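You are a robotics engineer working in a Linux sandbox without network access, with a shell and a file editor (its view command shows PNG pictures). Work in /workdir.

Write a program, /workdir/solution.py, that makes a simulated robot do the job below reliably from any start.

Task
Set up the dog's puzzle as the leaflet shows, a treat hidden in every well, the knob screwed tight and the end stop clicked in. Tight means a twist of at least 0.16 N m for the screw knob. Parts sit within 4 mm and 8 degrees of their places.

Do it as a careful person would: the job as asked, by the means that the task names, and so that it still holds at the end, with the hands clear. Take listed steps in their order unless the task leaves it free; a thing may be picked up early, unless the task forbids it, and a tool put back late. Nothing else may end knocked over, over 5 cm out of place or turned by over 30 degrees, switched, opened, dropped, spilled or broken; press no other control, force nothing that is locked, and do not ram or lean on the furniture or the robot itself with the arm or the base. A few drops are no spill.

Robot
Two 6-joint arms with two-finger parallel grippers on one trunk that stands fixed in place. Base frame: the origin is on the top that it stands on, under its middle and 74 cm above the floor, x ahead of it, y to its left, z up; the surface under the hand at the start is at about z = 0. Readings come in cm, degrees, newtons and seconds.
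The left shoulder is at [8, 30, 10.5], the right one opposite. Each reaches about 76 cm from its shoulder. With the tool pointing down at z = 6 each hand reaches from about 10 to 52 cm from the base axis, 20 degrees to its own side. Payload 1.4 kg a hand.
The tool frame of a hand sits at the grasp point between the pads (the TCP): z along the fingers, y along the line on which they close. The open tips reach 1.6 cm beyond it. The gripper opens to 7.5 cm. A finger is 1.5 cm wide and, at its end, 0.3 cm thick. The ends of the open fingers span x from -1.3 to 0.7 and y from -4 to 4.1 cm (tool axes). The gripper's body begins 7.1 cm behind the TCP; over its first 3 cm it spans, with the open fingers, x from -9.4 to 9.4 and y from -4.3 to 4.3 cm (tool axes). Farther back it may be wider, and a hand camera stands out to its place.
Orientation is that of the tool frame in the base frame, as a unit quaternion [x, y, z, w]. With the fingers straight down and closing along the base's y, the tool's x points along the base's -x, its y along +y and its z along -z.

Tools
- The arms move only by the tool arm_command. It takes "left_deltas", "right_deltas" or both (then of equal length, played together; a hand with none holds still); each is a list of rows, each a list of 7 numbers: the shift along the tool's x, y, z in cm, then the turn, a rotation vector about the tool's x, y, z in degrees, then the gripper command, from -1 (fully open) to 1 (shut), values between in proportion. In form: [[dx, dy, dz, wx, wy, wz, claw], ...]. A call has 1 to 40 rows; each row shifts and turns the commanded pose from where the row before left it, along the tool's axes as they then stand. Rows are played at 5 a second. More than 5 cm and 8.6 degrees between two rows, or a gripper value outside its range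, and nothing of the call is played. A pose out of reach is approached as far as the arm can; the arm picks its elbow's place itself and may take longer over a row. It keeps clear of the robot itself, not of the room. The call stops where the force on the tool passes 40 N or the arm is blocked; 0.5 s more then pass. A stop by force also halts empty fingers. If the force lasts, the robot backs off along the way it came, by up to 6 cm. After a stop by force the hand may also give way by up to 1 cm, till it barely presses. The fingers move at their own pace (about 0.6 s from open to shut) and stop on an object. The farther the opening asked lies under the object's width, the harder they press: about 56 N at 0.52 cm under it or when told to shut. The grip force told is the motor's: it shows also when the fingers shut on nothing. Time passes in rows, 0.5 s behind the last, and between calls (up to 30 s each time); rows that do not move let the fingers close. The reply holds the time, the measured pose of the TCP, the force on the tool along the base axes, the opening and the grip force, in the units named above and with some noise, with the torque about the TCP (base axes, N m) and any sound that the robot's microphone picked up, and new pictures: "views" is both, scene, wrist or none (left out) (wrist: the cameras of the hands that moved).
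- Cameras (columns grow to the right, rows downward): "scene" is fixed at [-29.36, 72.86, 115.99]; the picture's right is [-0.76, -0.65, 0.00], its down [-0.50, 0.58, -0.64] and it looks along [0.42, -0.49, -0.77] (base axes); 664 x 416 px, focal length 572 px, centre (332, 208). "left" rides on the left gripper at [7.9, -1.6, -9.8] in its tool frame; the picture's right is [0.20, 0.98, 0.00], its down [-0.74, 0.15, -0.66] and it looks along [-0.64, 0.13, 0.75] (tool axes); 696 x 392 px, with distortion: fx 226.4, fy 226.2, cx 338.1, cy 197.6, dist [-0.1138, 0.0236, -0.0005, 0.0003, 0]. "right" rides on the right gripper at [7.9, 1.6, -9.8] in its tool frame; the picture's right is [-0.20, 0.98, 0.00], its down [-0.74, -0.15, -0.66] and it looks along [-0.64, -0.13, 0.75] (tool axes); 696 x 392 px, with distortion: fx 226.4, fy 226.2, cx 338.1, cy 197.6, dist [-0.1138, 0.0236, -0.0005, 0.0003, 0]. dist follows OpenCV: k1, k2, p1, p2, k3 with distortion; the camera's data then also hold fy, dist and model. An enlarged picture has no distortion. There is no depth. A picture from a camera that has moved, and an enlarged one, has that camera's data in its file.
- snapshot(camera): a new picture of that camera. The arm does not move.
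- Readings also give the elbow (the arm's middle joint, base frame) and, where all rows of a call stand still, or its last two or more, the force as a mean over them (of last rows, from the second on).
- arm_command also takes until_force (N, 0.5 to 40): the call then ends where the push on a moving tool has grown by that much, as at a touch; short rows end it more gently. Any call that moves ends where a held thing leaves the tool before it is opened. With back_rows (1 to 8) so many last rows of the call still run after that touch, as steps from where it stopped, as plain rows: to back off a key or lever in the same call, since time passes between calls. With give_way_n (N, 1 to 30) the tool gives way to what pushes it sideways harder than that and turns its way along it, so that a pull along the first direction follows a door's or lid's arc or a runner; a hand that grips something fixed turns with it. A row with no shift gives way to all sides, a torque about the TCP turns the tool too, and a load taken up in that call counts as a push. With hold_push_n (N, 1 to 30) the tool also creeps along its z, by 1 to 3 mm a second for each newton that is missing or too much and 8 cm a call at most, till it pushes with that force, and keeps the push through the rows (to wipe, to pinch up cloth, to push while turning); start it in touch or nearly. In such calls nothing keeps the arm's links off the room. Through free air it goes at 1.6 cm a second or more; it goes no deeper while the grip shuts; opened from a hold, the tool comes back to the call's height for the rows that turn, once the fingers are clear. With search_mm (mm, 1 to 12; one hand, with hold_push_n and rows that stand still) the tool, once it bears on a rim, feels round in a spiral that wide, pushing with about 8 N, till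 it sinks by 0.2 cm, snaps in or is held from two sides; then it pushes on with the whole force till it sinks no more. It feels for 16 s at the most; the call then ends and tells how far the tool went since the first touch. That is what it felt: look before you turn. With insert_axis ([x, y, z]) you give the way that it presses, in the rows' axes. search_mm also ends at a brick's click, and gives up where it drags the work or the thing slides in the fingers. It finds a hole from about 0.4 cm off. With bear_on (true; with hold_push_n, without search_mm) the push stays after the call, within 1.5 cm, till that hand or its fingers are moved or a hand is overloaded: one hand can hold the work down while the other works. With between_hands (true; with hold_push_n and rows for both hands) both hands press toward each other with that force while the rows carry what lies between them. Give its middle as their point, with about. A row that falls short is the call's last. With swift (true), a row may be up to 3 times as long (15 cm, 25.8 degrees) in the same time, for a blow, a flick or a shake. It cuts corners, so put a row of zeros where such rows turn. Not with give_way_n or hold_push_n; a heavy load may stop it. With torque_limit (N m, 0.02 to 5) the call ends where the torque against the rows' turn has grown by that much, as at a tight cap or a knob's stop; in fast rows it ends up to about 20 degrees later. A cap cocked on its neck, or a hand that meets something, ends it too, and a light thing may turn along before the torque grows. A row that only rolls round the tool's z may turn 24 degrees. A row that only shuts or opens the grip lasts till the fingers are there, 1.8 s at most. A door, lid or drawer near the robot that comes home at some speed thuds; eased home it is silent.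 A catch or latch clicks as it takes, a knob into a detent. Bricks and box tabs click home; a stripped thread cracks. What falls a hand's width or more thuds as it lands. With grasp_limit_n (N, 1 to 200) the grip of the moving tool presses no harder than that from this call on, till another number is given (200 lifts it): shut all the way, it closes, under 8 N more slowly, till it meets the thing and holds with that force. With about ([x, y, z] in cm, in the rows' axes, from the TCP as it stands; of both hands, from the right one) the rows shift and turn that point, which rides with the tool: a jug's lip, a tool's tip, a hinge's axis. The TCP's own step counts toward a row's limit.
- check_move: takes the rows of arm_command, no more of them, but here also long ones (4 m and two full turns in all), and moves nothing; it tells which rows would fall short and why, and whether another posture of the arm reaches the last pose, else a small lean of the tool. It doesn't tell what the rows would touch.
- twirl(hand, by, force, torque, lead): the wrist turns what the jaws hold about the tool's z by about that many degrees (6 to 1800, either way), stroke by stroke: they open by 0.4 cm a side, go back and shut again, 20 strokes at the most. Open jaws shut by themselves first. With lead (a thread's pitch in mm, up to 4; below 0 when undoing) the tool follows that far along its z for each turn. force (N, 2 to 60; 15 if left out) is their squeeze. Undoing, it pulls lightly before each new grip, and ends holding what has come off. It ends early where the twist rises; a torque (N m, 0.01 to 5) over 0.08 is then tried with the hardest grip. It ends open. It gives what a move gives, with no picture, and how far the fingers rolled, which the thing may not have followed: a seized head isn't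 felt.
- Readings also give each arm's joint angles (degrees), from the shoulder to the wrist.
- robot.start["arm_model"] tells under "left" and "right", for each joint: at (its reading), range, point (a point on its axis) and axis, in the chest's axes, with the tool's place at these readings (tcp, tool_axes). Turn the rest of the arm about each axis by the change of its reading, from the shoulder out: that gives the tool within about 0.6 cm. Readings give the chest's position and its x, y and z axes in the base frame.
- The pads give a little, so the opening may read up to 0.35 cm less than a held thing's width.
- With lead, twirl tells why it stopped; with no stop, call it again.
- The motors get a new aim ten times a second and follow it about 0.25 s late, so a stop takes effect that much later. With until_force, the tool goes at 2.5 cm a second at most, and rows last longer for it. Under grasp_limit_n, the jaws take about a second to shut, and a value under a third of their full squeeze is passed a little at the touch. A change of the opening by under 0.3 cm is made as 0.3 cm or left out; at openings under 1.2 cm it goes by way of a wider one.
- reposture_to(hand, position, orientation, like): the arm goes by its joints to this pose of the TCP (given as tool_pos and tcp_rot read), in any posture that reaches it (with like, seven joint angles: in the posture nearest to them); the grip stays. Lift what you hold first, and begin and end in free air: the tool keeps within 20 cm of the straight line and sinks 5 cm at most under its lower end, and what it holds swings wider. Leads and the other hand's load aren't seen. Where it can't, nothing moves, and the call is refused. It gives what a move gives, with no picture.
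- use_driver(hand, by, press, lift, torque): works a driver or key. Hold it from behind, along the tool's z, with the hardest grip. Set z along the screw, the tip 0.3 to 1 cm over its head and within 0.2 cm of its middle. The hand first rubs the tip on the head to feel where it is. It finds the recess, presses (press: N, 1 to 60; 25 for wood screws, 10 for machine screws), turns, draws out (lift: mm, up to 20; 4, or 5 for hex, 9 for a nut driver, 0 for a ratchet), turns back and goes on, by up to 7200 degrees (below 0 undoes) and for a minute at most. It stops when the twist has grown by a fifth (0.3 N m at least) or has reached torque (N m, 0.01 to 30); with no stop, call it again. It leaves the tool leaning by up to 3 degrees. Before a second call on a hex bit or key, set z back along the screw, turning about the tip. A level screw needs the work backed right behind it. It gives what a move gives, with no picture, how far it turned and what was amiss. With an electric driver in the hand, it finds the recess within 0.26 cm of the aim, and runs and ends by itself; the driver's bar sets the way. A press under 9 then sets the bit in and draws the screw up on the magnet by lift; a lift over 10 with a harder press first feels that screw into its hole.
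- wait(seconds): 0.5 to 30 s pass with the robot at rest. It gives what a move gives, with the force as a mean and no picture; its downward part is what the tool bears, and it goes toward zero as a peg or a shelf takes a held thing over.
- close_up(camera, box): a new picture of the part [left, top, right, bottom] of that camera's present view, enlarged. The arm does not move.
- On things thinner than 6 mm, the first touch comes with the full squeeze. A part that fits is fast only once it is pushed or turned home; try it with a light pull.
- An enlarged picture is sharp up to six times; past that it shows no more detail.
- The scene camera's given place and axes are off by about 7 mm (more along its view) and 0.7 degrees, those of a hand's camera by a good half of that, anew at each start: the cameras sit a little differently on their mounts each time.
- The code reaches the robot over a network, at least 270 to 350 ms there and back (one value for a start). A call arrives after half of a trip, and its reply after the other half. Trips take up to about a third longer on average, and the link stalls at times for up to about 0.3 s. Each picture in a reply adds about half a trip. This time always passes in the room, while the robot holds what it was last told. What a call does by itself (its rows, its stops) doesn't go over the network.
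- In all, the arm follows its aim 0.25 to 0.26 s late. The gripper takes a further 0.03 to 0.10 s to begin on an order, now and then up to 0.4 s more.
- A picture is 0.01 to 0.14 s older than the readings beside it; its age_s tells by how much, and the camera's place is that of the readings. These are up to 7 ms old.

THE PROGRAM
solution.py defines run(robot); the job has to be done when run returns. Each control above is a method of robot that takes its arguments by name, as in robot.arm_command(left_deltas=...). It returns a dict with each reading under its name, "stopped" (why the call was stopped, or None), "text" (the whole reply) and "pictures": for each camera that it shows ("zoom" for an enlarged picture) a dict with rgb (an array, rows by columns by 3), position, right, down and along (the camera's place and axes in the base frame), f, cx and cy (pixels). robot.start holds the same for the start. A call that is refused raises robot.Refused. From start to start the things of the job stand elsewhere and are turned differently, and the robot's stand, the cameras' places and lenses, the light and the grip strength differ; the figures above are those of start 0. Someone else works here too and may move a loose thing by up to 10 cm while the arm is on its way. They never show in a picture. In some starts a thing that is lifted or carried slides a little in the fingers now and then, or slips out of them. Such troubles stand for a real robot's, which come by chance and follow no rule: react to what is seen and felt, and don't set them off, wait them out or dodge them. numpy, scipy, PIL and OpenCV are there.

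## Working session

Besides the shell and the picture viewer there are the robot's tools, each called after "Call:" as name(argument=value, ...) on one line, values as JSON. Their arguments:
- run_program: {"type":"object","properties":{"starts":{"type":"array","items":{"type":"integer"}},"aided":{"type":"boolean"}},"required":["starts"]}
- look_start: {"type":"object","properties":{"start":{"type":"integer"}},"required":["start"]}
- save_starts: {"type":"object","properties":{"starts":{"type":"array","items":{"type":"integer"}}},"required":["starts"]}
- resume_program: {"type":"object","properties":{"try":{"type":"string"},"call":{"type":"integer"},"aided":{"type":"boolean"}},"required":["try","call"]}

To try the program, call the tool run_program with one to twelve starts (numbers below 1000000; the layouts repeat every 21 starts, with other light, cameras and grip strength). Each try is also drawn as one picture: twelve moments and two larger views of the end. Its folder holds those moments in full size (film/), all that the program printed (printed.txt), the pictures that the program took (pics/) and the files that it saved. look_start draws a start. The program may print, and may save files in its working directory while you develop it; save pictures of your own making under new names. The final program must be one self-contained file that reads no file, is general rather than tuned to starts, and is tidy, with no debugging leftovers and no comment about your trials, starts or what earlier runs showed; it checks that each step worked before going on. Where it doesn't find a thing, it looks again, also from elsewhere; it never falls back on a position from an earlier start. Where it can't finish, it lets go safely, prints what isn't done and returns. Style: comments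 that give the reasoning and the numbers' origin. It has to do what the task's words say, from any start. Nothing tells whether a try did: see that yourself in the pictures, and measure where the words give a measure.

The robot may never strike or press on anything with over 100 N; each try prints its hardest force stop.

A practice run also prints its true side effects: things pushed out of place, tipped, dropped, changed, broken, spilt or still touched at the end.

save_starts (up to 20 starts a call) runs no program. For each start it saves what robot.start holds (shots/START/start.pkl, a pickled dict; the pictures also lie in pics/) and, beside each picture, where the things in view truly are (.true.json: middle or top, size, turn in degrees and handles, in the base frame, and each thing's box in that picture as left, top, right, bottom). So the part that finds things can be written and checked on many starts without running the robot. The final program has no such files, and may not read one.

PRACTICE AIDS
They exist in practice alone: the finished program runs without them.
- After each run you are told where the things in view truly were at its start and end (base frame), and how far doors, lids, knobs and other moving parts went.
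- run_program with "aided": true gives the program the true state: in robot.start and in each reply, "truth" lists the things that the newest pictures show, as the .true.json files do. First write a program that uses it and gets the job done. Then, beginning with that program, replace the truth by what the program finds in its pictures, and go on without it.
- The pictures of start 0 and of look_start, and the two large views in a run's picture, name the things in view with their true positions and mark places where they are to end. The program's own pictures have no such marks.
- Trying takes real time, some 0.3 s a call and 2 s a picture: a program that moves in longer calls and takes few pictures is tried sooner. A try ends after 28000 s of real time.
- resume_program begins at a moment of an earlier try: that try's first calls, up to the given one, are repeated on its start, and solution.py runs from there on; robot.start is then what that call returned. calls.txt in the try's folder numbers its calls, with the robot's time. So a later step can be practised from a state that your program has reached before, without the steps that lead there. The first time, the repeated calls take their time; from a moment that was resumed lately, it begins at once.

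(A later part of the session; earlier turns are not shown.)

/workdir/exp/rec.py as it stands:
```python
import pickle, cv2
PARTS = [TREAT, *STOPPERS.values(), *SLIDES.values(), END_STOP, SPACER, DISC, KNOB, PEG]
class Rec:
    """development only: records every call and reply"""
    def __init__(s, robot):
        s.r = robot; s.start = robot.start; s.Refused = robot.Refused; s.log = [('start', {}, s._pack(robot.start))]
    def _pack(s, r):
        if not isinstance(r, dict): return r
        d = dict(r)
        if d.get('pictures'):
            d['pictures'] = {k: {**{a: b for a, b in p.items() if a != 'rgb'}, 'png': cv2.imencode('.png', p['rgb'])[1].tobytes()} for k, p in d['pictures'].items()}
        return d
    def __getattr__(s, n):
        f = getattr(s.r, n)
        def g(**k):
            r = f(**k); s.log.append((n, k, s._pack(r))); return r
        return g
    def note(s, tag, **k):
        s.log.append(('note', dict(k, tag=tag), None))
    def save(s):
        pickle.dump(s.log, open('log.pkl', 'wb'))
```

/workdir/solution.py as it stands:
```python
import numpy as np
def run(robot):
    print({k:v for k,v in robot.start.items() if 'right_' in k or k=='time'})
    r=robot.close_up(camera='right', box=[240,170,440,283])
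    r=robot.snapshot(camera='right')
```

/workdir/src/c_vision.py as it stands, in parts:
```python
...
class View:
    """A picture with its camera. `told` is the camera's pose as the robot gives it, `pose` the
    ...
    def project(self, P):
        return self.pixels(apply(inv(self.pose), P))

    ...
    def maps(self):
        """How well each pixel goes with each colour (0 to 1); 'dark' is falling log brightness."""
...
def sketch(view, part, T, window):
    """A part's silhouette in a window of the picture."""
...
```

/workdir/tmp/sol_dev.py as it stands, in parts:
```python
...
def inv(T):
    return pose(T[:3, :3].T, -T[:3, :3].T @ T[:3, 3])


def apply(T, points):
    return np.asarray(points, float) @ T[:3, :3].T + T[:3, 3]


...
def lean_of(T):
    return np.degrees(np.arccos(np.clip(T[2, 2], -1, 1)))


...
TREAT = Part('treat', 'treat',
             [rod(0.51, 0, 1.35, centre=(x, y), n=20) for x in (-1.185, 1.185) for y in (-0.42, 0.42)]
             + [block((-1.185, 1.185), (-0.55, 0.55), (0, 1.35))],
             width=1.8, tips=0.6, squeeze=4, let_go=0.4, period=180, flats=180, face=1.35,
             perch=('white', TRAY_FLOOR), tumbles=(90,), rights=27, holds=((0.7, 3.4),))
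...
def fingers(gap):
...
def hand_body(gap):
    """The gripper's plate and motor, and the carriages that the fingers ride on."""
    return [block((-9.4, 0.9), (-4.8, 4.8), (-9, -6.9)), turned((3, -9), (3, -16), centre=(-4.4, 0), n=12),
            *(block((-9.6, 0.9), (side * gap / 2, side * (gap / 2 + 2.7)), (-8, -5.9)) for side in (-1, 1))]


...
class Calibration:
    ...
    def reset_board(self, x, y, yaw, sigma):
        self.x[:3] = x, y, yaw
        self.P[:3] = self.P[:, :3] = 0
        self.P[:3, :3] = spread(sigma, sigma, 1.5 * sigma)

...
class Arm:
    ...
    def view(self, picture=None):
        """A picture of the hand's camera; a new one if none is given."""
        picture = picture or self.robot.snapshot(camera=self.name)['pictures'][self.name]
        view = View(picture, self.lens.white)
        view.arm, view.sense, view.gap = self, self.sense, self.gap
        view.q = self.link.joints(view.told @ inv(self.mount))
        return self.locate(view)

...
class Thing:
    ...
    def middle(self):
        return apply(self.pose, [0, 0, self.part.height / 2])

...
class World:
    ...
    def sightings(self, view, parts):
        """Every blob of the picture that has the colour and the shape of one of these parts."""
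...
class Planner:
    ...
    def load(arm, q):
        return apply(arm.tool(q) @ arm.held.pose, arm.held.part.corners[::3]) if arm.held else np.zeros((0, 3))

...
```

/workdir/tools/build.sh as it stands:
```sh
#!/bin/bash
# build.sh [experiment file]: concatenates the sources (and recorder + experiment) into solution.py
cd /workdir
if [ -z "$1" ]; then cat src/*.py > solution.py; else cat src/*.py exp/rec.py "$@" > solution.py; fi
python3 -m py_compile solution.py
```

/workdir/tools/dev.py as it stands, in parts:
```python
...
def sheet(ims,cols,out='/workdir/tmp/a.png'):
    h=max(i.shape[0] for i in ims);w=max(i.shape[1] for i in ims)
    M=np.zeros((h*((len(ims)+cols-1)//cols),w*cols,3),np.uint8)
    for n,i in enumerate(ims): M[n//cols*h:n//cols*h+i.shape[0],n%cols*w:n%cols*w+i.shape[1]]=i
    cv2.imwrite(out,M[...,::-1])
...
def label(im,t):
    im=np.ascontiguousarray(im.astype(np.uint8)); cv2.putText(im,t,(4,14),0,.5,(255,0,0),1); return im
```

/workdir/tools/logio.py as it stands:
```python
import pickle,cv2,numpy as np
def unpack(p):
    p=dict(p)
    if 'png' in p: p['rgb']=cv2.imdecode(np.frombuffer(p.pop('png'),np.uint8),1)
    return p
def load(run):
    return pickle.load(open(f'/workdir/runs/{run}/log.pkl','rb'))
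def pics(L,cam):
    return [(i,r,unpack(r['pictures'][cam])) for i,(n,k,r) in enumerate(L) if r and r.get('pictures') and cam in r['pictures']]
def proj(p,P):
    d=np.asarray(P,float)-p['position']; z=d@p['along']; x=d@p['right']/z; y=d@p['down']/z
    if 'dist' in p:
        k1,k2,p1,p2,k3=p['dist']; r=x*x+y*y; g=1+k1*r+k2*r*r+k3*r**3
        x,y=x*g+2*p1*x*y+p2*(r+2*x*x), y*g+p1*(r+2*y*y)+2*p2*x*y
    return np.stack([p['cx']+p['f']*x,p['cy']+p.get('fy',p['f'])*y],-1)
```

Call:
resume_program(try="035_start43", call=35)

```text
start 43: the program ran to its end; ended at 1622 s after 523 calls; force stops 0; side effects: none; picture: runs/043_start43/film.png
truly, at the start (base frame, cm): dog puzzle board middle [23.2, 19.7, 3.9], turned -92.0 degrees; bone shaped treat middle [15.7, -6.0, 1.1], turned -2.0 degrees; bone shaped treat middle [15.7, -10.9, 1.1], turned 3.0 degrees; bone shaped treat middle [15.6, -15.8, 1.1], turned -5.0 degrees; bone shaped treat middle [15.6, -20.7, 1.1], turned -8.0 degrees; bone shaped treat middle [21.1, -6.0, 1.1], turned 8.0 degrees; bone shaped treat middle [21.1, -10.9, 1.1], turned 1.0 degrees; bone shaped treat middle [21.0, -15.8, 1.1], turned 2.0 degrees; bone shaped treat middle [21.0, -20.7, 1.1], turned 1.0 degrees; red stopper middle [33.1, -16.7, 2.0], turned 157.0 degrees; green stopper middle [2.9, 13.7, 2.0], turned 126.0 degrees; yellow stopper middle [28.3, -34.0, 2.0], turned -153.0 degrees; blue slide middle [28.2, 51.1, 1.6], turned -164.0 degrees; orange slide middle [37.6, 44.8, 1.6], turned -14.0 degrees; spacer ring middle [39.8, 24.7, 2.3], turned -100.0 degrees; puzzle disc middle [13.3, 55.5, 1.4], turned -160.0 degrees
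truly, at the end (base frame, cm): dog puzzle board middle [23.2, 19.7, 3.9], turned -92.0 degrees; bone shaped treat middle [21.3, 33.7, 1.9], turned 92.0 degrees; bone shaped treat middle [28.3, 29.4, 1.9], turned -92.0 degrees; bone shaped treat middle [28.6, 16.7, 1.9], turned -93.0 degrees; bone shaped treat middle [21.0, 25.2, 1.9], turned -90.0 degrees; bone shaped treat middle [21.7, 43.5, 0.7], turned 85.0 degrees; bone shaped treat middle [28.4, 10.1, 1.9], turned 96.0 degrees; bone shaped treat middle [18.4, 15.4, 1.9], turned 89.0 degrees; red stopper middle [33.1, -16.7, 2.0], turned 157.0 degrees; green stopper middle [2.9, 13.7, 2.0], turned 126.0 degrees; yellow stopper middle [28.3, -34.0, 2.0], turned -153.0 degrees; blue slide middle [28.2, 51.1, 1.6], turned -164.0 degrees; orange slide middle [37.6, 44.8, 1.6], turned -14.0 degrees; spacer ring middle [39.8, 24.7, 2.3], turned -100.0 degrees; puzzle disc middle [13.3, 55.5, 1.4], turned -160.0 degrees; locking peg middle [37.5, 13.6, 2.3], turned -57.0 degrees
Setback with the treat in well 2: it has caught on the rim.
Setback with the treat in well 8: it isn't what it seemed.
Setback with the treat in well 8: it isn't where it was.
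Setback with the treat in well 8: it isn't to be seen.
Setback with the treat in well 8: it isn't to be seen.
Setback with the treat in well 8: it isn't to be seen.
Setback with the treat in well 8: it isn't to be seen.
stopped treat in well 8: it isn't to be seen
['treat in well 8', 'red stopper', 'green stopper', 'yellow stopper', 'blue slide', 'orange slide', 'end stop', 'spacer ring', 'disc', 'screw knob', 'locking peg']
```

```bash
cd /workdir && grep "GOAL\|SEAT\|RIM\|SETBACK\|release\|recover\|SAID\|plan" runs/043_start43/dbg.txt | cut -c1-150
```

```text
[0 167] GOAL treat in well 1
[0 167]   plan treat [ 15.6 -10.8   0.4] tilt 0 ('left', 'cost 3.1 lean 0') None
[4 182]   plan treat [ 15.8 -10.9   0. ] tilt 0 ('left', 'cost 4.5 lean -0') None
[7 188]   plan treat [ 15.7 -10.9   0.4] tilt 0 ('left', 'cost 2.7 lean -0') None
[28 227]     RIM treat 3.3 missed 1 [-0.5   0.05] IN [-0.03 -0.01]
[30 229]     release at [-9.73  4.84  1.96] [ 1. -1.  2.]
[35 234]     SEAT treat in well 1 True [0.1  0.07 0.07 0.45 0.35 0.04]
[35 234] GOAL treat in well 2
[35 234]   plan treat [ 21.1 -10.9   0.4] tilt 0 ('left', 'cost 2.5 lean 0') None
[38 244]   plan treat [ 21.1 -11.    0.4] tilt 0 ('left', 'cost 2.0 lean -0') None
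[48 267]     RIM treat 3.3 missed 0 IN [-0.69 -0.03]
[49 267] SETBACK it has caught on the rim
[49 267]   recover left 1.87 treat
[55 280]     release at [-34.82  12.59   0.62] [2. 1. 2.]
[58 284]   plan treat [15.8 -5.9  0.4] tilt 0 ('left', 'cost 5.0 lean 0') None
[61 292]   plan treat [15.8 -6.   0.4] tilt 0 ('left', 'cost 4.8 lean -0') None
[75 320]     RIM treat 3.3 missed 0 IN [0.32 0.16]
[77 322]     release at [-13.3   -2.2    2.33] [-2. -3. -1.]
[82 326]     SEAT treat in well 2 True [0.05 0.06 0.04 0.66 0.91 4.07]
[82 326] GOAL treat in well 3
[82 326]   plan treat [21.2 -6.   0.4] tilt 0 ('left', 'cost 2.1 lean 0') None
[85 335]   plan treat [21.1 -6.1  0.4] tilt 0 ('left', 'cost 2.1 lean -0') None
[99 364]     RIM treat 3.3 missed 0 IN [0.05 0.03]
[101 366]     release at [-5.71 -2.31  2.35] [ 2. -1.  1.]
[106 370]     SEAT treat in well 3 True [0.26 0.02 0.04 0.12 0.78 1.21]
[106 370] GOAL treat in well 4
[106 370]   plan treat [ 21.  -20.9   0.4] tilt 0 ('right', 'cost 3.8 lean 12') None
[110 387]   plan treat [ 20.9 -20.8   0.4] tilt 0 ('right', 'cost 3.4 lean 12') None
[127 418]     RIM treat 3.3 missed 1 [0.4  0.11] IN [0.21 0.01]
[129 420]     release at [ 4.38 -4.68  1.56] [2. 6. 0.]
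[134 425]     SEAT treat in well 4 True [0.38 0.03 0.01 0.27 1.91 0.56]
[134 425] GOAL treat in well 5
[134 425]   plan treat [ 15.5 -20.8   0.4] tilt 0 ('right', 'cost 2.6 lean 0') None
[137 434]   plan treat [ 15.5 -20.7   0.4] tilt 0 ('right', 'cost 2.0 lean 0') None
[148 456]     RIM treat 3.3 missed 0 IN [-0.51  0.04]
[150 459]     release at [ 9.08 -4.75  2.66] [-2. -7.  0.]
[155 463]     SEAT treat in well 5 True [0.06 0.01 0.04 0.09 0.36 1.79]
[155 463] GOAL treat in well 6
[155 463]   plan treat [17.6 -7.   0.4] tilt 0 ('left', 'cost 2.0 lean 0') None
[159 484]   plan treat [17.7 -7.   0. ] tilt 0 ('left', 'cost 3.6 lean -0') None
[173 512]     RIM treat 3.3 missed 0 IN [-0.06  0.03]
[175 514]     release at [2.98 5.35 2.35] [ 1. -2.  1.]
[180 519]     SEAT treat in well 6 True [0.19 0.24 0.08 0.47 0.05 1.35]
[180 519] GOAL treat in well 7
[180 519]   plan treat [ 21.2 -15.8   0.4] tilt 0 ('right', 'cost 7.8 lean 12') None
[184 536]   plan treat [ 21.  -15.9   0.4] tilt 0 ('right', 'cost 7.4 lean 12') None
[197 561]     RIM treat 3.3 missed 0 IN [0.4  0.23]
[199 563]     release at [9.62 5.46 3.06] [-3. -5. -2.]
[204 568]     SEAT treat in well 7 True [0.18 0.25 0.12 0.57 0.22 7.27]
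[204 568] GOAL treat in well 8
[204 568]   plan treat [37.  54.2  0.5] tilt 20 ('left', 'cost 5.8 lean 8') (array([22. , 44.5]), 14)
[208 595]   plan treat [36.7 54.3  0.5] tilt 20 ('left', 'cost 6.8 lean 8') (array([22. , 44.5]), 14)
[216 622]     release at [-24.95  -2.45   1.6 ] [-3.  1. 14.]
[219 627]   plan treat [21.7 44.7  1.7] tilt 14 ('left', 'cost 1.8 lean 1') None
[222 633] SETBACK it isn't what it seemed
[222 633]   recover left 3.46 None
[239 686]   plan treat [22.1 43.5  0. ] tilt 0 ('left', 'cost 1.2 lean 0') None
[241 694] SETBACK it isn't where it was
[241 694]   recover left 3.46 None
[313 932] SETBACK it isn't to be seen
[313 932]   recover right 2.21 None
[382 1156] SETBACK it isn't to be seen
[382 1156]   recover right 3.5 None
[451 1380] SETBACK it isn't to be seen
[451 1380]   recover right 3.5 None
[522 1615] SETBACK it isn't to be seen
[522 1615] SETBACK treat in well 8: it isn't to be seen
```

```bash
cd /workdir; awk '/^\[49 /,/^\[58 /' runs/043_start43/dbg.txt | cut -c1-170 | head -20; echo ...; awk '/GOAL treat in well 8/,/^\[250 /' runs/043_start43/dbg.txt | cut -c1-190 | head -90; cat src/f_plan.py | sed -n 1,215p
```

```text
[49 267]     see_board None
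[49 267]     measure #8 treat 51/74 step [  0.25   0.03   0.11   0.32 -21.04  -0.42] z 2.63 vs truth None
[49 267]     blend [ 0.23  0.01  0.05 -0.05 -3.75 -0.07] surprise 314.7
[49 267]     blend [  0.23   0.02   0.19   0.12 -20.51  -0.39] surprise 9.2
[49 267] SETBACK it has caught on the rim
[49 267]   recover left 1.87 treat
[52 274]     see_board None
[52 274]     measure #9 treat 58/80 step [-0.01  0.   -0.1   0.17 -0.65 -0.39] z 1.87 vs truth None
[52 274]     blend [-0.03 -0.01 -0.01  0.01 -0.11 -0.37] surprise 0.6
[54 278]     align [ 0.14 -0.17 -0.05]
[55 280]     sink to 0.39 got 0.62 off [0.08 0.07] F [2. 1. 2.] gap 1.85
[55 280]     release at [-34.82  12.59   0.62] [2. 1. 2.]
[57 282]     grip (2.25,) gap 2.26 force 0.1
[58 284]   plan treat [15.8 -5.9  0.4] tilt 0 ('left', 'cost 5.0 lean 0') None
...
[204 568] GOAL treat in well 8
[204 568]   plan treat [37.  54.2  0.5] tilt 20 ('left', 'cost 5.8 lean 8') (array([22. , 44.5]), 14)
[207 595]     update 233/351 surprise 1.1 [ 0.02  0.07 -0.    0.03 -0.01  0.09]
[208 595]     measure #34 treat 111/156 step [-0.24  0.07 -0.39  4.   -0.04 14.33] z 0.10 vs truth None
[208 595]     blend [-0.03  0.25 -0.1  -1.07 -0.    0.52] surprise 8.0
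[208 595]   plan treat [36.7 54.3  0.5] tilt 20 ('left', 'cost 6.8 lean 8') (array([22. , 44.5]), 14)
[209 606]     align [ 0.06  0.03 -0.03]
[211 611]     grip (0, 4) gap 3.46 force 7.3
[214 618]     see_board None
[214 618]     measure #35 treat 75/127 step [ -0.03  -0.23  -0.27 -10.05  -0.15   7.71] z 1.63 vs truth None
[214 618]     blend [ 0.04 -0.05  0.   -1.65 -0.02  7.09] surprise 81.9
[214 618]     blend [  0.04  -0.07   0.02 -10.15  -0.12   7.51] surprise 6.6
[215 620]     align [-0.19  0.11  0.64]
[216 622]     sink to 0.02 got 1.60 off [-0.3  0.2] F [-3.  1. 14.] gap 3.46
[216 622]     release at [-24.95  -2.45   1.6 ] [-3.  1. 14.]
[218 625]     grip (3.86,) gap 3.84 force 0.1
[219 627]   plan treat [21.7 44.7  1.7] tilt 14 ('left', 'cost 1.8 lean 1') None
[221 633]     see_board None
[222 633]     measure #36 treat 67/147 step [-0.35 -0.1  -0.47  0.31  4.12 16.88] z 1.17 vs truth None
[222 633]     blend [0.03 0.12 0.47 0.   0.   0.01] surprise 1.0
[222 633]     measure #37 treat 82/160 step [ -0.25  -0.51  -0.69   0.01   0.03 -20.91] z -0.69 vs truth None
[222 633]     blend [ 0.32 -0.11 -0.11  0.    0.   -0.18] surprise 12.0
[222 633]     measure #38 treat 68/150 step [ -0.97  -0.37  -0.77  -0.01  -0.01 -17.65] z -0.77 vs truth None
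[222 633]     blend [ 0.06 -0.35 -0.13  0.   -0.   -0.15] surprise 16.0
[222 633]     measure #39 treat 86/157 step [-0.04 -0.12 -0.28  0.03 -0.01  3.38] z -0.28 vs truth None
[222 633]     blend [-0.14 -0.03 -0.05 -0.   -0.    0.01] surprise 2.0
[222 633]     measure #40 treat 57/140 step [ 0.44 -0.15 -0.43 -0.15 -4.44 -0.  ] z 0.78 vs truth None
[222 633]     blend [ 0.06 -0.03  0.06 -0.18  0.    0.  ] surprise 0.7
[222 633]     measure #41 treat 77/143 step [-0.41 -0.65  0.78  7.67 15.01 -0.  ] z 0.28 vs truth None
[222 633]     blend [-0.14 -0.11  0.34  7.11  0.23  0.  ] surprise 16.5
[222 633]     measure #42 treat 52/108 step [-0.17 -0.14  0.16 -1.19  7.92  0.02] z 0.79 vs truth None
[222 633]     blend [-0.07 -0.03 -0.   -1.09  0.   -0.  ] surprise 0.7
[222 633]     measure #43 treat 12/106 step [-0.98 -1.61 -0.26  0.25  7.02  0.02] z -0.68 vs truth None
[222 633]     measure #44 treat 25/86 step [ 1.   -0.95 -0.91 -3.62 22.07 -0.01] z -0.02 vs truth None
[222 633]     blend [ 0.2  -0.17 -0.35 -3.34  0.25 -0.  ] surprise 26.7
[222 633]     measure #45 treat 9/76 step [ 0.01 -0.11 -0.12 -1.71  6.76 -0.  ] z 0.82 vs truth None
[222 633] SETBACK it isn't what it seemed
[222 633]   recover left 3.46 None
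[225 643]     grip (3.5,) gap 3.46 force 0.2
[225 643]   viewpoint [21.84 44.7 ] left
[227 647]     see_board None
[227 647]   viewpoint [ 18.02 -74.27] right
[230 654]     see_board None
[230 654]   viewpoint [ 11.58 -69.72] right
[232 657]     see_board None
[232 657]   viewpoint [ 18.16 -13.19] right
[234 665]     update 233/291 surprise 0.8 [-0.   -0.06 -0.02 -0.03 -0.02 -0.01]
[234 665]   viewpoint [ 32.11 -84.38] right
[236 675]     see_board None
[236 675]   viewpoint [ 35.57 -87.82] None
[236 675]   viewpoint [18. 40.] left
[239 686]     update 281/332 surprise 1.1 [ 0.01  0.04  0.03  0.06 -0.03 -0.05]
[239 686]   plan treat [22.1 43.5  0. ] tilt 0 ('left', 'cost 1.2 lean 0') None
[241 694]     see_board None
[241 694] SETBACK it isn't where it was
[241 694]   recover left 3.46 None
[244 700]     grip (3.5,) gap 3.46 force 0.0
[244 700]   viewpoint [28.04  3.92] left
[246 705]     update 167/168 surprise 4.8 [-0.05 -0.05 -0.05 -0.08  0.04 -0.01]
[246 705]   viewpoint [22.11 43.52] left
[248 713]     update 82/84 surprise 1.0 [-0.   -0.03  0.02  0.05  0.03  0.01]
[248 713]   viewpoint [ 14.07 -72.79] right
[251 720]     see_board None
[251 720]   viewpoint [ 18.16 -13.19] right
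[253 729]     update 239/289 surprise 0.6 [ 0.02 -0.04 -0.04 -0.02 -0.04 -0.  ]
[253 729]   viewpoint [ 35.57 -87.82] None
[253 729]   viewpoint [18. 40.] left
[256 743]     update 273/332 surprise 0.5 [-0.01  0.01  0.    0.03  0.01 -0.07]
[256 743]   viewpoint [32. 40.] left
[258 749]     see_board None
[258 749]   viewpoint [18. 56.] left
[260 754]     see_board None
[260 754]   viewpoint [32. 56.] left
[262 758]     see_board None
[262 758]   viewpoint [ 4. 40.] left
[264 762]     see_board False
[264 762]   search_board False [ 23.36  19.67 -91.89]
[264 762]   viewpoint [18. 24.] left
[266 771]     update 290/310 surprise 6.3 [ 0.    0.11  0.01  0.04  0.03 -0.11]
[266 771]   viewpoint [32. 24.] left
[268 779]     update 267/268 surprise 2.8 [ 0.03 -0.06 -0.01 -0.05 -0.02  0.01]
[268 779]   viewpoint [ 4. 56.] left
[270 788]     see_board None
[270 788]   viewpoint [46. 40.] left
[272 794]     see_board None
[272 794]   viewpoint [ 4. 24.] left
[274 800]     see_board False
[274 800]   search_board False [ 23.37  19.66 -91.93]
[274 800]   viewpoint [46. 56.] left
[276 809]     see_board None


# ---------------------------------------------------------------------------
# Planning: which hand takes a part and how, and the way there.
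# ---------------------------------------------------------------------------

# Grasps differ in yaw and in lean about the closing line, which leaves the pads upright.
# 18 degrees divide both the knob's flats and a half turn. Leaning out adds 19 cm of reach,
# and it keeps the gripper's body off the mast where a part lies at its foot.
YAWS = np.arange(0, 360, 18)
LEANS = (0, 12, 22, 30, 39, 46, -15, -30)
SLACK = 1.8   # the fingers open this much wider than what they take


def grasp_pose(part, yaw, lean):
    """The tool's pose in a part's frame: the pads' middle on its axis, the tips at their height."""
    T = upright((0, 0, 0), yaw, lean)
    pad = apply(T, PADS)
    lowest = apply(T, [[FINGER[0][1], 0, TIP], [FINGER_FRONT, 0, TIP]])[:, 2].min()
    return shift(-pad[0], -pad[1], part.tips - lowest) @ T


def rise_over(thing, T):
    """How far over the grasp T the hand waits, with the tips well above the thing."""
    return apply(thing.pose, thing.part.corners)[:, 2].max() - apply(T, [0, 0, TIP])[2] + 1.8


def folded(costs, part):
    """The costs of placing a part by each grasp, turned whichever way it looks the same."""
    steps = int(part.period // YAWS[1]) or 1
    return np.min([np.roll(costs, k, -1) for k in range(0, len(YAWS), steps)], 0)


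@dataclass
class Plan:
    cost: float
    arm: Arm = None
    grasp: np.ndarray = None    # the tool in the part's frame
    width: float = 0            # between the pads
    halfway: np.ndarray = None  # where the part is set down for a new grasp, if it has to be


class Planner:
    # The cost of a stance by the widest margin of the height map that it keeps.
    CROWDING = (6.0, 2.0, 0.4, 0.0)

    def __init__(self, world, arms):
        self.world, self.arms = world, arms
        self.active = arms[0]   # the other one is folded away
        self.shunned = []       # tool poses near which something has gone wrong
        self.barred = []        # arms and postures at which a travel was halted

    def other(self, arm):
        return self.arms[arm is self.arms[0]]

    def off_the_arms(self, arm, q, gap):
        """The hand's room toward the robot itself. The robot's guard goes by the readings, and halts
        the hand 4 to 5.3 cm from the axes of its column and upper arm, and up to 4.7 cm from the
        base's axis. A folded arm takes up 9 cm."""
        (foot, shoulder, elbow, *_), _, T = arm.link.chain(q)
        points = apply(T, np.vstack(arm.outline(gap)))
        axes = [(foot * [1, 1, 0], shoulder), (shoulder, elbow), (np.zeros(3), np.array([0, 0, 20.0]))]
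        own = min(off_line(points, a, b) for a, b in axes)
        return min(own - 4, norm(points[:, :2] - self.other(arm).link.base[:2]).min() - 9)

    def cost(self, arm, T, gap, heights, rise, spare=3, force=0):
        """How awkward a tool pose is; infinite if it or the pose `rise` above it can't be had with
        `spare` degrees left in each joint, or if the robot's guard wouldn't let it press down with
        that force. What is clear of a height map stays so on the way up."""
        q = arm.solve(T, spare)
        high = None if q is None else arm.solve(shift(z=rise) @ T, spare)
        if high is None:
            return np.inf
        postures = np.array([q, high] + ([arm.bearing_down(q, force)] if force else []))
        margin = np.min([postures - arm.link.low, arm.link.high - postures])
        room = min(self.off_the_arms(arm, posture, gap) for posture in postures)
        if room < 0.28 * spare or margin < 1:
            return np.inf
        tips, body, links = arm.skin(q, gap)
        short = 0
        if tips[:, 2].min() < TOP and self.world.on_board(T[:3, 3]):
            # The height map is too coarse for the wells. A treat must get 0.7 cm below the rim.
            short = self.world.shortfall(T, gap)
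            tips[:, 2] = np.maximum(tips[:, 2], LIP_TOP)
        bulk = np.vstack([body, links])
        levels = [k for k in range(4) if heights.room(tips, k) > -0.05 and heights.room(bulk, min(k + 1, 3)) > 0.8]
        if not levels or short > 0.9:
            return np.inf
        steps = [to_step(inv(S) @ T) for S in self.shunned]
        troubles = sum(norm(step[:3]) < 7 and norm(step[3:]) < 25 for step in steps)
        return (self.CROWDING[levels[-1]] + (5 / margin) ** 2 + (q[4] / 30) ** 2 + (q[5] / 90) ** 2
                + 6 * max(1.7 - room, 0) ** 2 + 3 * short + 3 * troubles)

    def costs(self, part, P, heights, rise=None, wanted=True, force=0):
        """The cost of each arm, lean and yaw for taking up a part at the pose P or, with a `rise`
        to come down from, for putting it there."""
        costs = np.full((2, len(LEANS), len(YAWS)), np.inf)
        gap = part.width + (part.let_go if rise else SLACK)
        rise = rise or part.height - part.tips + 1.8
        for a, l, y in np.argwhere(np.broadcast_to(wanted & (YAWS % (part.flats or 1) == 0), costs.shape)):
            T = P @ grasp_pose(part, YAWS[y], LEANS[l])
            costs[a, l, y] = self.cost(self.arms[a], T, gap, heights, rise, force=force) + (LEANS[l] / 25) ** 2
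        return costs

    def stations(self, goal):
        """The poses that a held part has to take on the board, and how far it hovers above them."""
        poses = [shift(z=max(-goal.press, 0)) @ goal.entry]
        if goal.part is KNOB:
            poses += [goal.pose @ pose(rz(-KNOB.flats))]   # the wrist needs room for a stroke
        return [self.world.board @ P for P in poses], goal.hover - poses[0][2, 3]

    def goal_costs(self, goal):
        heights, part, costs = self.world.heights(), goal.part, 0
        poses, rise = self.stations(goal)
        for P in poses:
            costs = np.maximum(costs, self.costs(part, P, heights, rise, costs < np.inf, goal.force))
        if part is KNOB:
            costs[:, 1:] = np.inf   # it is screwed about the tool's own axis
        return folded(costs, part)

    @staticmethod
    def change(arm, T):
        """How much the hand would have to turn to the pose T, from 0 to 1."""
        return min(norm(to_step(inv(arm.tool()) @ T)[3:]) / 20, 1)

    def pick_costs(self, thing, loyalty=0.5):
        """The costs of taking a thing up; `loyalty` is added for leaving the arm's present posture."""
        part = thing.part
        # One that only leans is gripped across the way that it leans.
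        wanted = (YAWS % 180 == 90) & (lean_of(thing.pose) < 50) if thing.fallen else True
        costs = self.costs(part, thing.pose, self.world.heights(thing), wanted=wanted)
        for a, l, y in np.argwhere(costs < np.inf):
            T = thing.pose @ grasp_pose(part, YAWS[y], LEANS[l])
            costs[a, l, y] += loyalty * self.change(self.arms[a], T)
        return costs

    def choose(self, part, costs, halfway=None, extra=0.0):
        a, l, y = np.unravel_index(costs.argmin(), costs.shape)
        return Plan(costs.min() + extra, self.arms[a], grasp_pose(part, YAWS[y], LEANS[l]), part.width, halfway)

    def free_spots(self, thing, arms):
        """Bare places on the table, the handiest for these arms first."""
        heights = self.world.heights(thing).widened[1][::2, ::2]
        free = ((heights < 0.3) & self.world.bare).astype(np.uint8)
        room = cv2.distanceTransform(free, cv2.DIST_L2, 5) * COARSE.cell - thing.part.radius
        points = COARSE.points
        reaches = [norm(points[..., :2] - arm.link.base[:2]) for arm in arms]
        rank = sum(((reach - 30) / 10) ** 4 for reach in reaches) - np.minimum(room, 4)
        rank[(room < 0.7) | (points[..., 0] < 5) | (np.abs(points[..., 1]) > 55)] = np.inf
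        while rank.min() < 40:
            spot = points.reshape(-1, 3)[rank.argmin()]
            rank[norm(points - spot) < 5] = np.inf
            yield spot

    def plan(self, thing, placing, loyalty):
        """The best grasp for a thing, given the costs of placing it. If no grasp serves well at both
        ends, it is set down on the way, to be taken afresh by either hand."""
        part, picking = thing.part, self.pick_costs(thing, loyalty)
        if picking.min() == np.inf:
            return self.rescue(thing, loyalty)
        best = self.choose(part, picking + placing)
        if best.cost < picking.min() + placing.min() + 8 or placing.min() == np.inf:
            return best
        arms = [self.arms[costs.min((1, 2)).argmin()] for costs in (picking, placing)]
        heights = self.world.heights(thing)
        wanted = ((picking < np.inf) | (placing < np.inf)).any(-1, keepdims=True)
        allowed = np.where(YAWS % (part.flats or 1) == 0, 0, np.inf)
        for count, spot in enumerate(self.free_spots(thing, arms)):
            # Each yaw in the room is rated once, as the part's round twin would be.
            there = self.costs(replace(part, flats=0), shift(*spot), heights, wanted=wanted)
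            for k, yaw in enumerate(YAWS):
                by_grasp = np.roll(there, -k, -1) + allowed
                plan = self.choose(part, picking + by_grasp, pose(rz(yaw), spot), (by_grasp + placing).min() + 3)
                best = min(best, plan, key=lambda p: p.cost)
            if count >= (2 if best.cost < 25 else 8):
                break
        return best

    def resting_place(self, arm, thing, grasp, gap, R, spots):
        """The cost and the pose for setting a thing down on one of these spots, tilted by R. If it stays
        tilted, its top should point to the arm, as the hand leans farthest outward."""
        heights, rest = self.world.heights(thing), thing.part.resting(R)
        stays = lean_of(rest) > thing.part.rights + 1

        def rating(P):
            outward = P[:2, 2] @ unit(P[:2, 3] - arm.link.base[:2])
            return self.cost(arm, shift(z=0.4) @ P @ grasp, gap, heights, 2.1, 2) + 4 * stays * (1 + outward), P

        return min((rating(pose(rz(yaw), spot) @ rest) for spot in spots for yaw in YAWS),
                   key=lambda choice: choice[0], default=(np.inf, None))

    def rescue(self, thing, loyalty):
        """A plan for a thing that has fallen over or can't be had by a usual grasp. It is taken
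        across its x axis, and turned up about that as far as the hand can lean: from 50 degrees
        one way to 40 the other. Failing that, it is laid down in a handier place."""
        part, heights, best = thing.part, self.world.heights(thing), Plan(np.inf)
        now = lean_of(thing.pose)
        tilts = [(tilt, 3 * tilt / (part.rights + 1)) for tilt in np.linspace(0, part.rights, 3) if tilt <= now]
        tilts += [(tilt, 20 + tilt / 3) for tilt in part.tumbles if tilt < now + 20]
        for arm, (height, width) in itertools.product(self.arms, part.holds):
            spots, tips = list(itertools.islice(self.free_spots(thing, [arm]), 3)), hand_skin(width + 0.4, 0)[0]
            # The tips go down nearly to the floor, or stay above the tray's rim.
            for side, lean, clear in itertools.product((90, 270), range(-36, 50, 4), (0.25, 0.6)):
                T = upright(apply(thing.pose, [0, 0, height]), yaw_of(thing.pose) + side, lean) @ shift(*-PADS)
                T = shift(z=max(thing.footing[2, 3] + clear - apply(T, tips)[:, 2].min(), 0)) @ T
                cost = self.cost(arm, T, width + SLACK, heights, rise_over(thing, T))
                cost += (lean / 35) ** 2 + width / 2 + clear + loyalty * self.change(arm, T)
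                descent = np.vstack([apply(shift(z=z) @ T, tips) for z in (-0.1, 0.5, 1, 2)])
                if cost >= best.cost or any(inside(descent, piece).any() for piece in thing.pieces()):
                    continue
                grasp = inv(thing.pose) @ T
                for tilt, more in tilts:
                    if cost + more < best.cost and lean_of(pose(rx(tilt)) @ grasp) > 120:
                        placing, P = self.resting_place(arm, thing, grasp, width + 1, rx(tilt), spots)
                        best = min(best, Plan(cost + more + placing, arm, grasp, width, P), key=lambda p: p.cost)
```

```bash
cd /workdir && tools/build.sh && cat > tmp/v.py <<'P'
from dev import *
L=[x for x in load('043_start43') if x[0]!='note']
ims=[cv2.imread('/workdir/runs/043_start43/dbg/%03d.jpg'%n)[...,::-1] for n in (35,39)]
for i in (227,239,241,248):
    p=unpack(list(L[i][2]['pictures'].values())[0]); ims.append(label(p['rgb'],str(i)))
sheet(ims,2)
P
PYTHONPATH=tools:tmp:$PYTHONPATH python3 tmp/v.py
```

```text
(no output)
```

View /workdir/tmp/a.png

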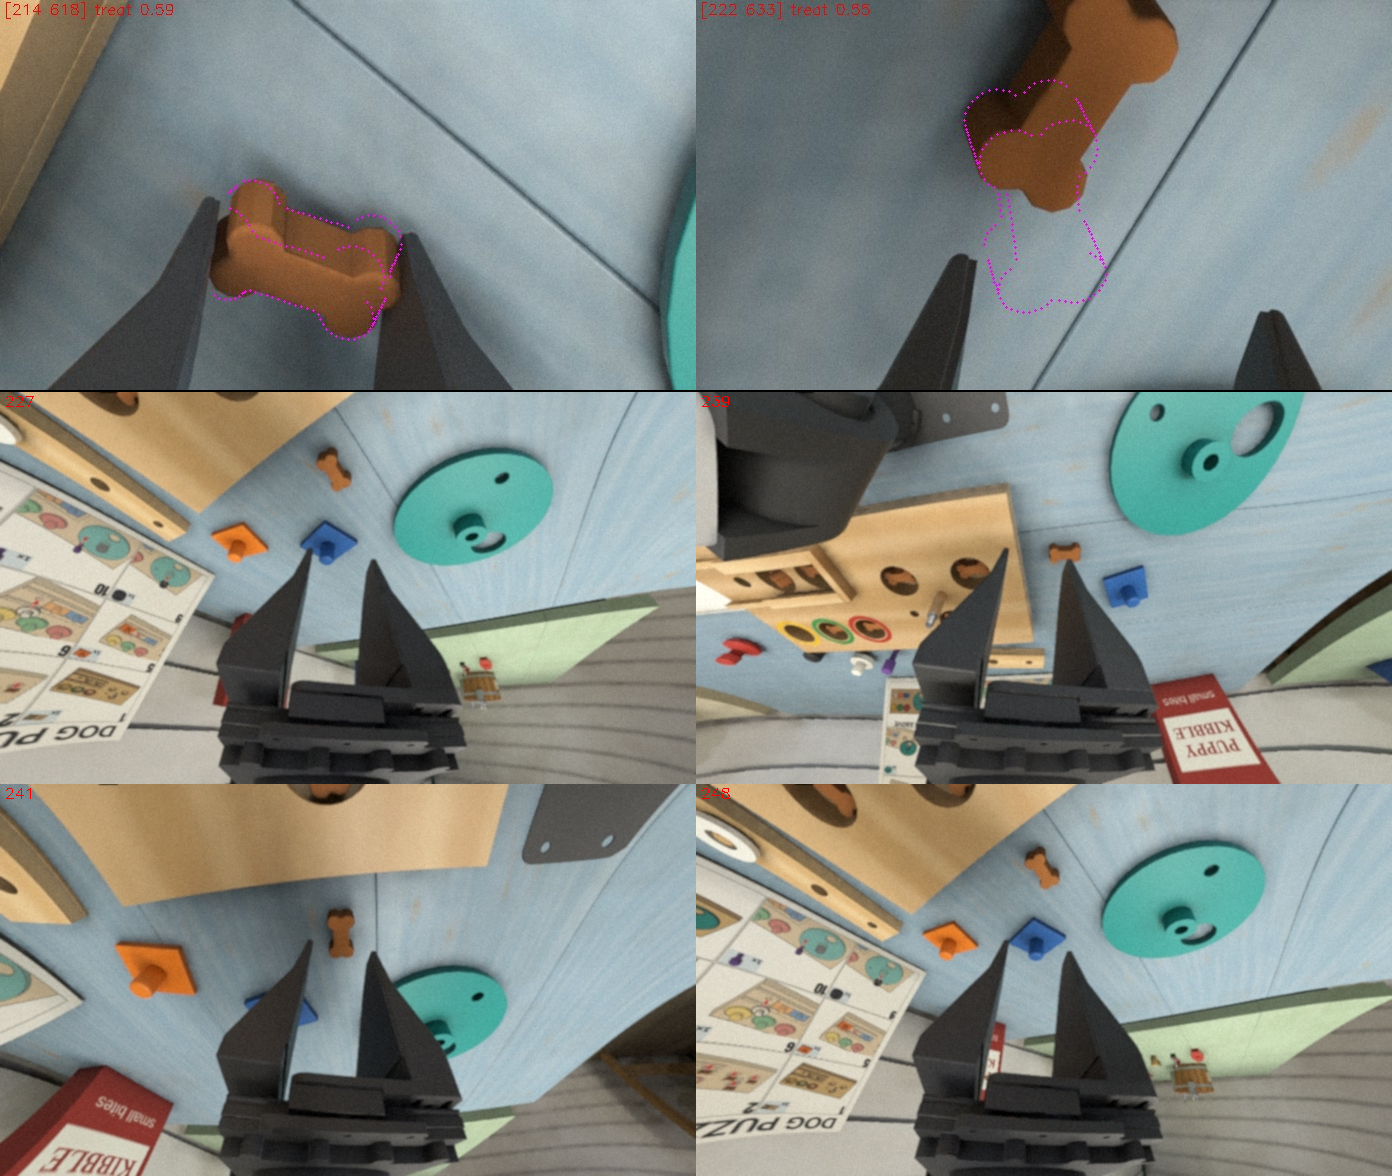

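```bash
cd /workdir && cat tools/rerun.py | head -50; cat > tmp/v.py <<'P'
from dev import *
import pickle,io
raw=load('043_start43')
L=[x for x in raw if x[0]!='note']
k=[x[1] for x in raw if x[0]=='note' and x[1].get('n')==39][0]
W=World(); W.calibration.reset_board(23.3,19.67,-91.9,.05)
ims=[]
for i in (207,221,227,239,241,248):
    p=unpack(list(L[i][2]['pictures'].values())[0]); v=View(p,k['white'])
    # the error of the told pose at call 222 is taken for all
    z=View(unpack(L[222][2]['pictures']['zoom']),k['white']); v.pose=v.told@inv(z.told)@k['pose']
    v.blocked=[apply(inv(k['mount']),q) for q in fingers(3.5)+hand_body(3.5)]
    S=W.sightings(v,[TREAT]); print(i,[(t.middle.round(1),round(t.quality,2),round(lean_of(t.pose))) for t in S if t.middle[1]>39])
    c=v.project(np.array([21.7,43.5,.7]) if i>207 else np.array([36.7,54.3,.7])).astype(int); w=(slice(max(c[1]-40,0),c[1]+40),slice(c[0]-40,c[0]+40))
    m=np.stack([v.maps['orange'],v.maps['treat'],v.maps['wood']],-1)*255
    ims.append(np.vstack([cv2.resize(x[w].astype(np.uint8),(220,220),interpolation=0) for x in (v.rgb,m)]))
sheet(ims,6)
P
PYTHONPATH=tools:tmp:$PYTHONPATH python3 tmp/v.py
```

```text
"""rerun.py RUN CALL: replays a run's replies through the job up to a call; pickles the job to tmp/job_RUN_CALL.pkl"""
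from dev import *
import pickle
class Stop(BaseException): pass
class Fake:
    class Refused(Exception): pass
    def __init__(s, run, upto):
        s.L=[e for e in load(run) if e[0]!='note']; s.i=0; s.upto=upto; s.start=s.fix(s.L[0][2])
    def fix(s,r): return dict(r,pictures={k:unpack(p) for k,p in (r.get('pictures') or {}).items()})
    def __getattr__(s,n):
        if n.startswith('__'): raise AttributeError(n)
        def g(**k):
            s.i+=1
            if s.i>s.upto or s.i>=len(s.L): raise Stop()
            name,kk,r=s.L[s.i]
            if name!=n: print('DIVERGED at',s.i,n,name); raise Stop()
            return s.fix(r)
        return g
class P(pickle.Pickler):
    def persistent_id(s,o):
        if isinstance(o,Part): 
            for i,p in enumerate(PARTS):
                if o is p: return ('part',i)
        if isinstance(o,Goal): return ('goal',GOALS.index(o))
        if isinstance(o,Fake): return ('robot',0)
class U(pickle.Unpickler):
    def persistent_load(s,k): return {'part':PARTS,'goal':GOALS,'robot':[None]}[k[0]][k[1]]
def job_at(run,call):
    import os
    f='/workdir/tmp/job_%s_%d.pkl'%(run,call)
    if os.path.exists(f): return U(open(f,'rb')).load()
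    job=Job(Fake(run,call))
    try:
        job.begin()
        for g in GOALS: job.finish(g)
    except (Stop,Setback) as e: print('ended',repr(e),job.robot.i)
    P(open(f,'wb')).dump(job); return job
if __name__=='__main__': job_at(sys.argv[1],int(sys.argv[2]))
207 []
221 [(array([21.7, 43.5,  0.7]), np.float64(0.67), 0)]
227 [(array([22.4, 42.8,  0.7]), np.float64(0.61), 0)]
239 [(array([21.4, 42.2,  0.7]), np.float64(0.61), 0)]
241 [(array([22.2, 43.5,  0.7]), np.float64(0.59), 0)]
248 [(array([22.3, 42.9,  0.7]), np.float64(0.56), 0)]
```

View /workdir/tmp/a.png

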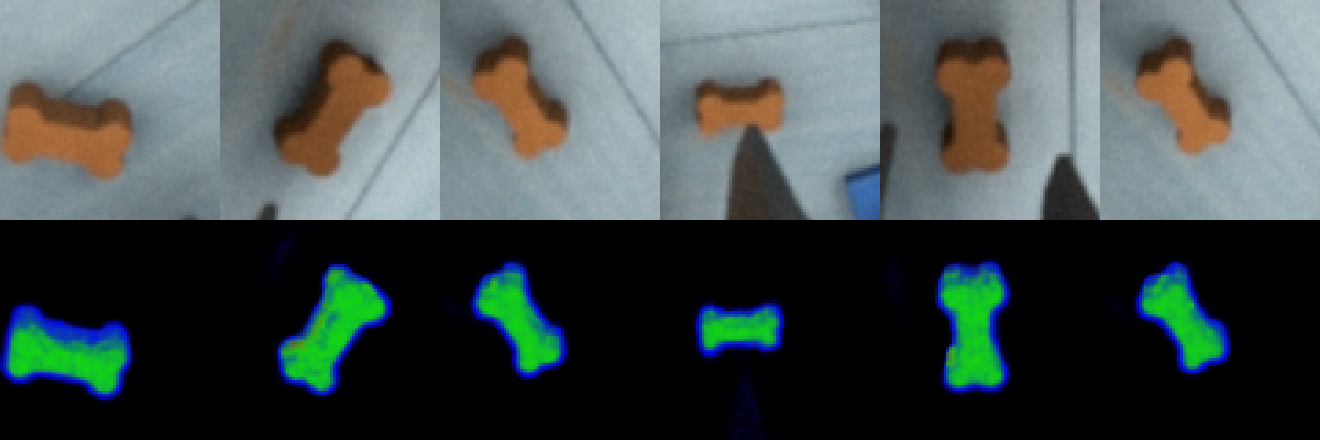

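```bash
cd /workdir && cat > tmp/v.py <<'P'
from dev import *
import pickle,io
raw=load('043_start43')
L=[x for x in raw if x[0]!='note']
k=[x[1] for x in raw if x[0]=='note' and x[1].get('n')==39][0]
W=World(); W.calibration.reset_board(23.3,19.67,-91.9,.05)
ims=[]; m0=World.match
def match(s,view,part,blob,band,window,centre):
    t=m0(s,view,part,blob,band,window,centre)
    if t and t.middle[1]>39 and t.middle[0]<40:
        d=sketch(view,part,inv(view.pose)@t.pose,window)
        print('  q %.2f iou %.2f blob %d drawn %d'%(t.quality,(d&blob).sum()/(d|blob).sum(),blob.sum(),d.sum()),{n:round(float(view.maps[n][window][band].mean()),2) for n in('table','white','wood','black')})
        ims.append(np.vstack([cv2.resize(x.astype(np.uint8),(220,220),interpolation=0) for x in (view.rgb[window],np.stack([d,blob,band],-1)*255)]))
    return t
World.match=match
print(k['white'])
for i in (207,221,227,239,241,248):
    p=unpack(list(L[i][2]['pictures'].values())[0]); v=View(p,k['white'])
    z=View(unpack(L[222][2]['pictures']['zoom']),k['white']); v.pose=v.told@inv(z.told)@k['pose']
    v.blocked=[apply(inv(k['mount']),q) for q in fingers(3.5)+hand_body(3.5)]
    print(i); S=W.sightings(v,[TREAT])
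sheet(ims,6)
P
PYTHONPATH=tools:tmp:$PYTHONPATH python3 tmp/v.py
```

```text
[137. 156. 162.]
207
  q 0.51 iou 0.59 blob 755 drawn 1274 {'table': 0.39, 'white': 0.09, 'wood': 0.28, 'black': 0.1}
221
  q 0.67 iou 0.77 blob 984 drawn 1278 {'table': 0.39, 'white': 0.13, 'wood': 0.05, 'black': 0.35}
227
  q 0.61 iou 0.68 blob 678 drawn 973 {'table': 0.44, 'white': 0.11, 'wood': 0.11, 'black': 0.23}
239
  q 0.61 iou 0.55 blob 361 drawn 633 {'table': 0.39, 'white': 0.13, 'wood': 0.14, 'black': 0.23}
241
  q 0.59 iou 0.71 blob 875 drawn 1228 {'table': 0.32, 'white': 0.07, 'wood': 0.12, 'black': 0.38}
248
  q 0.56 iou 0.63 blob 606 drawn 938 {'table': 0.44, 'white': 0.14, 'wood': 0.12, 'black': 0.2}
```

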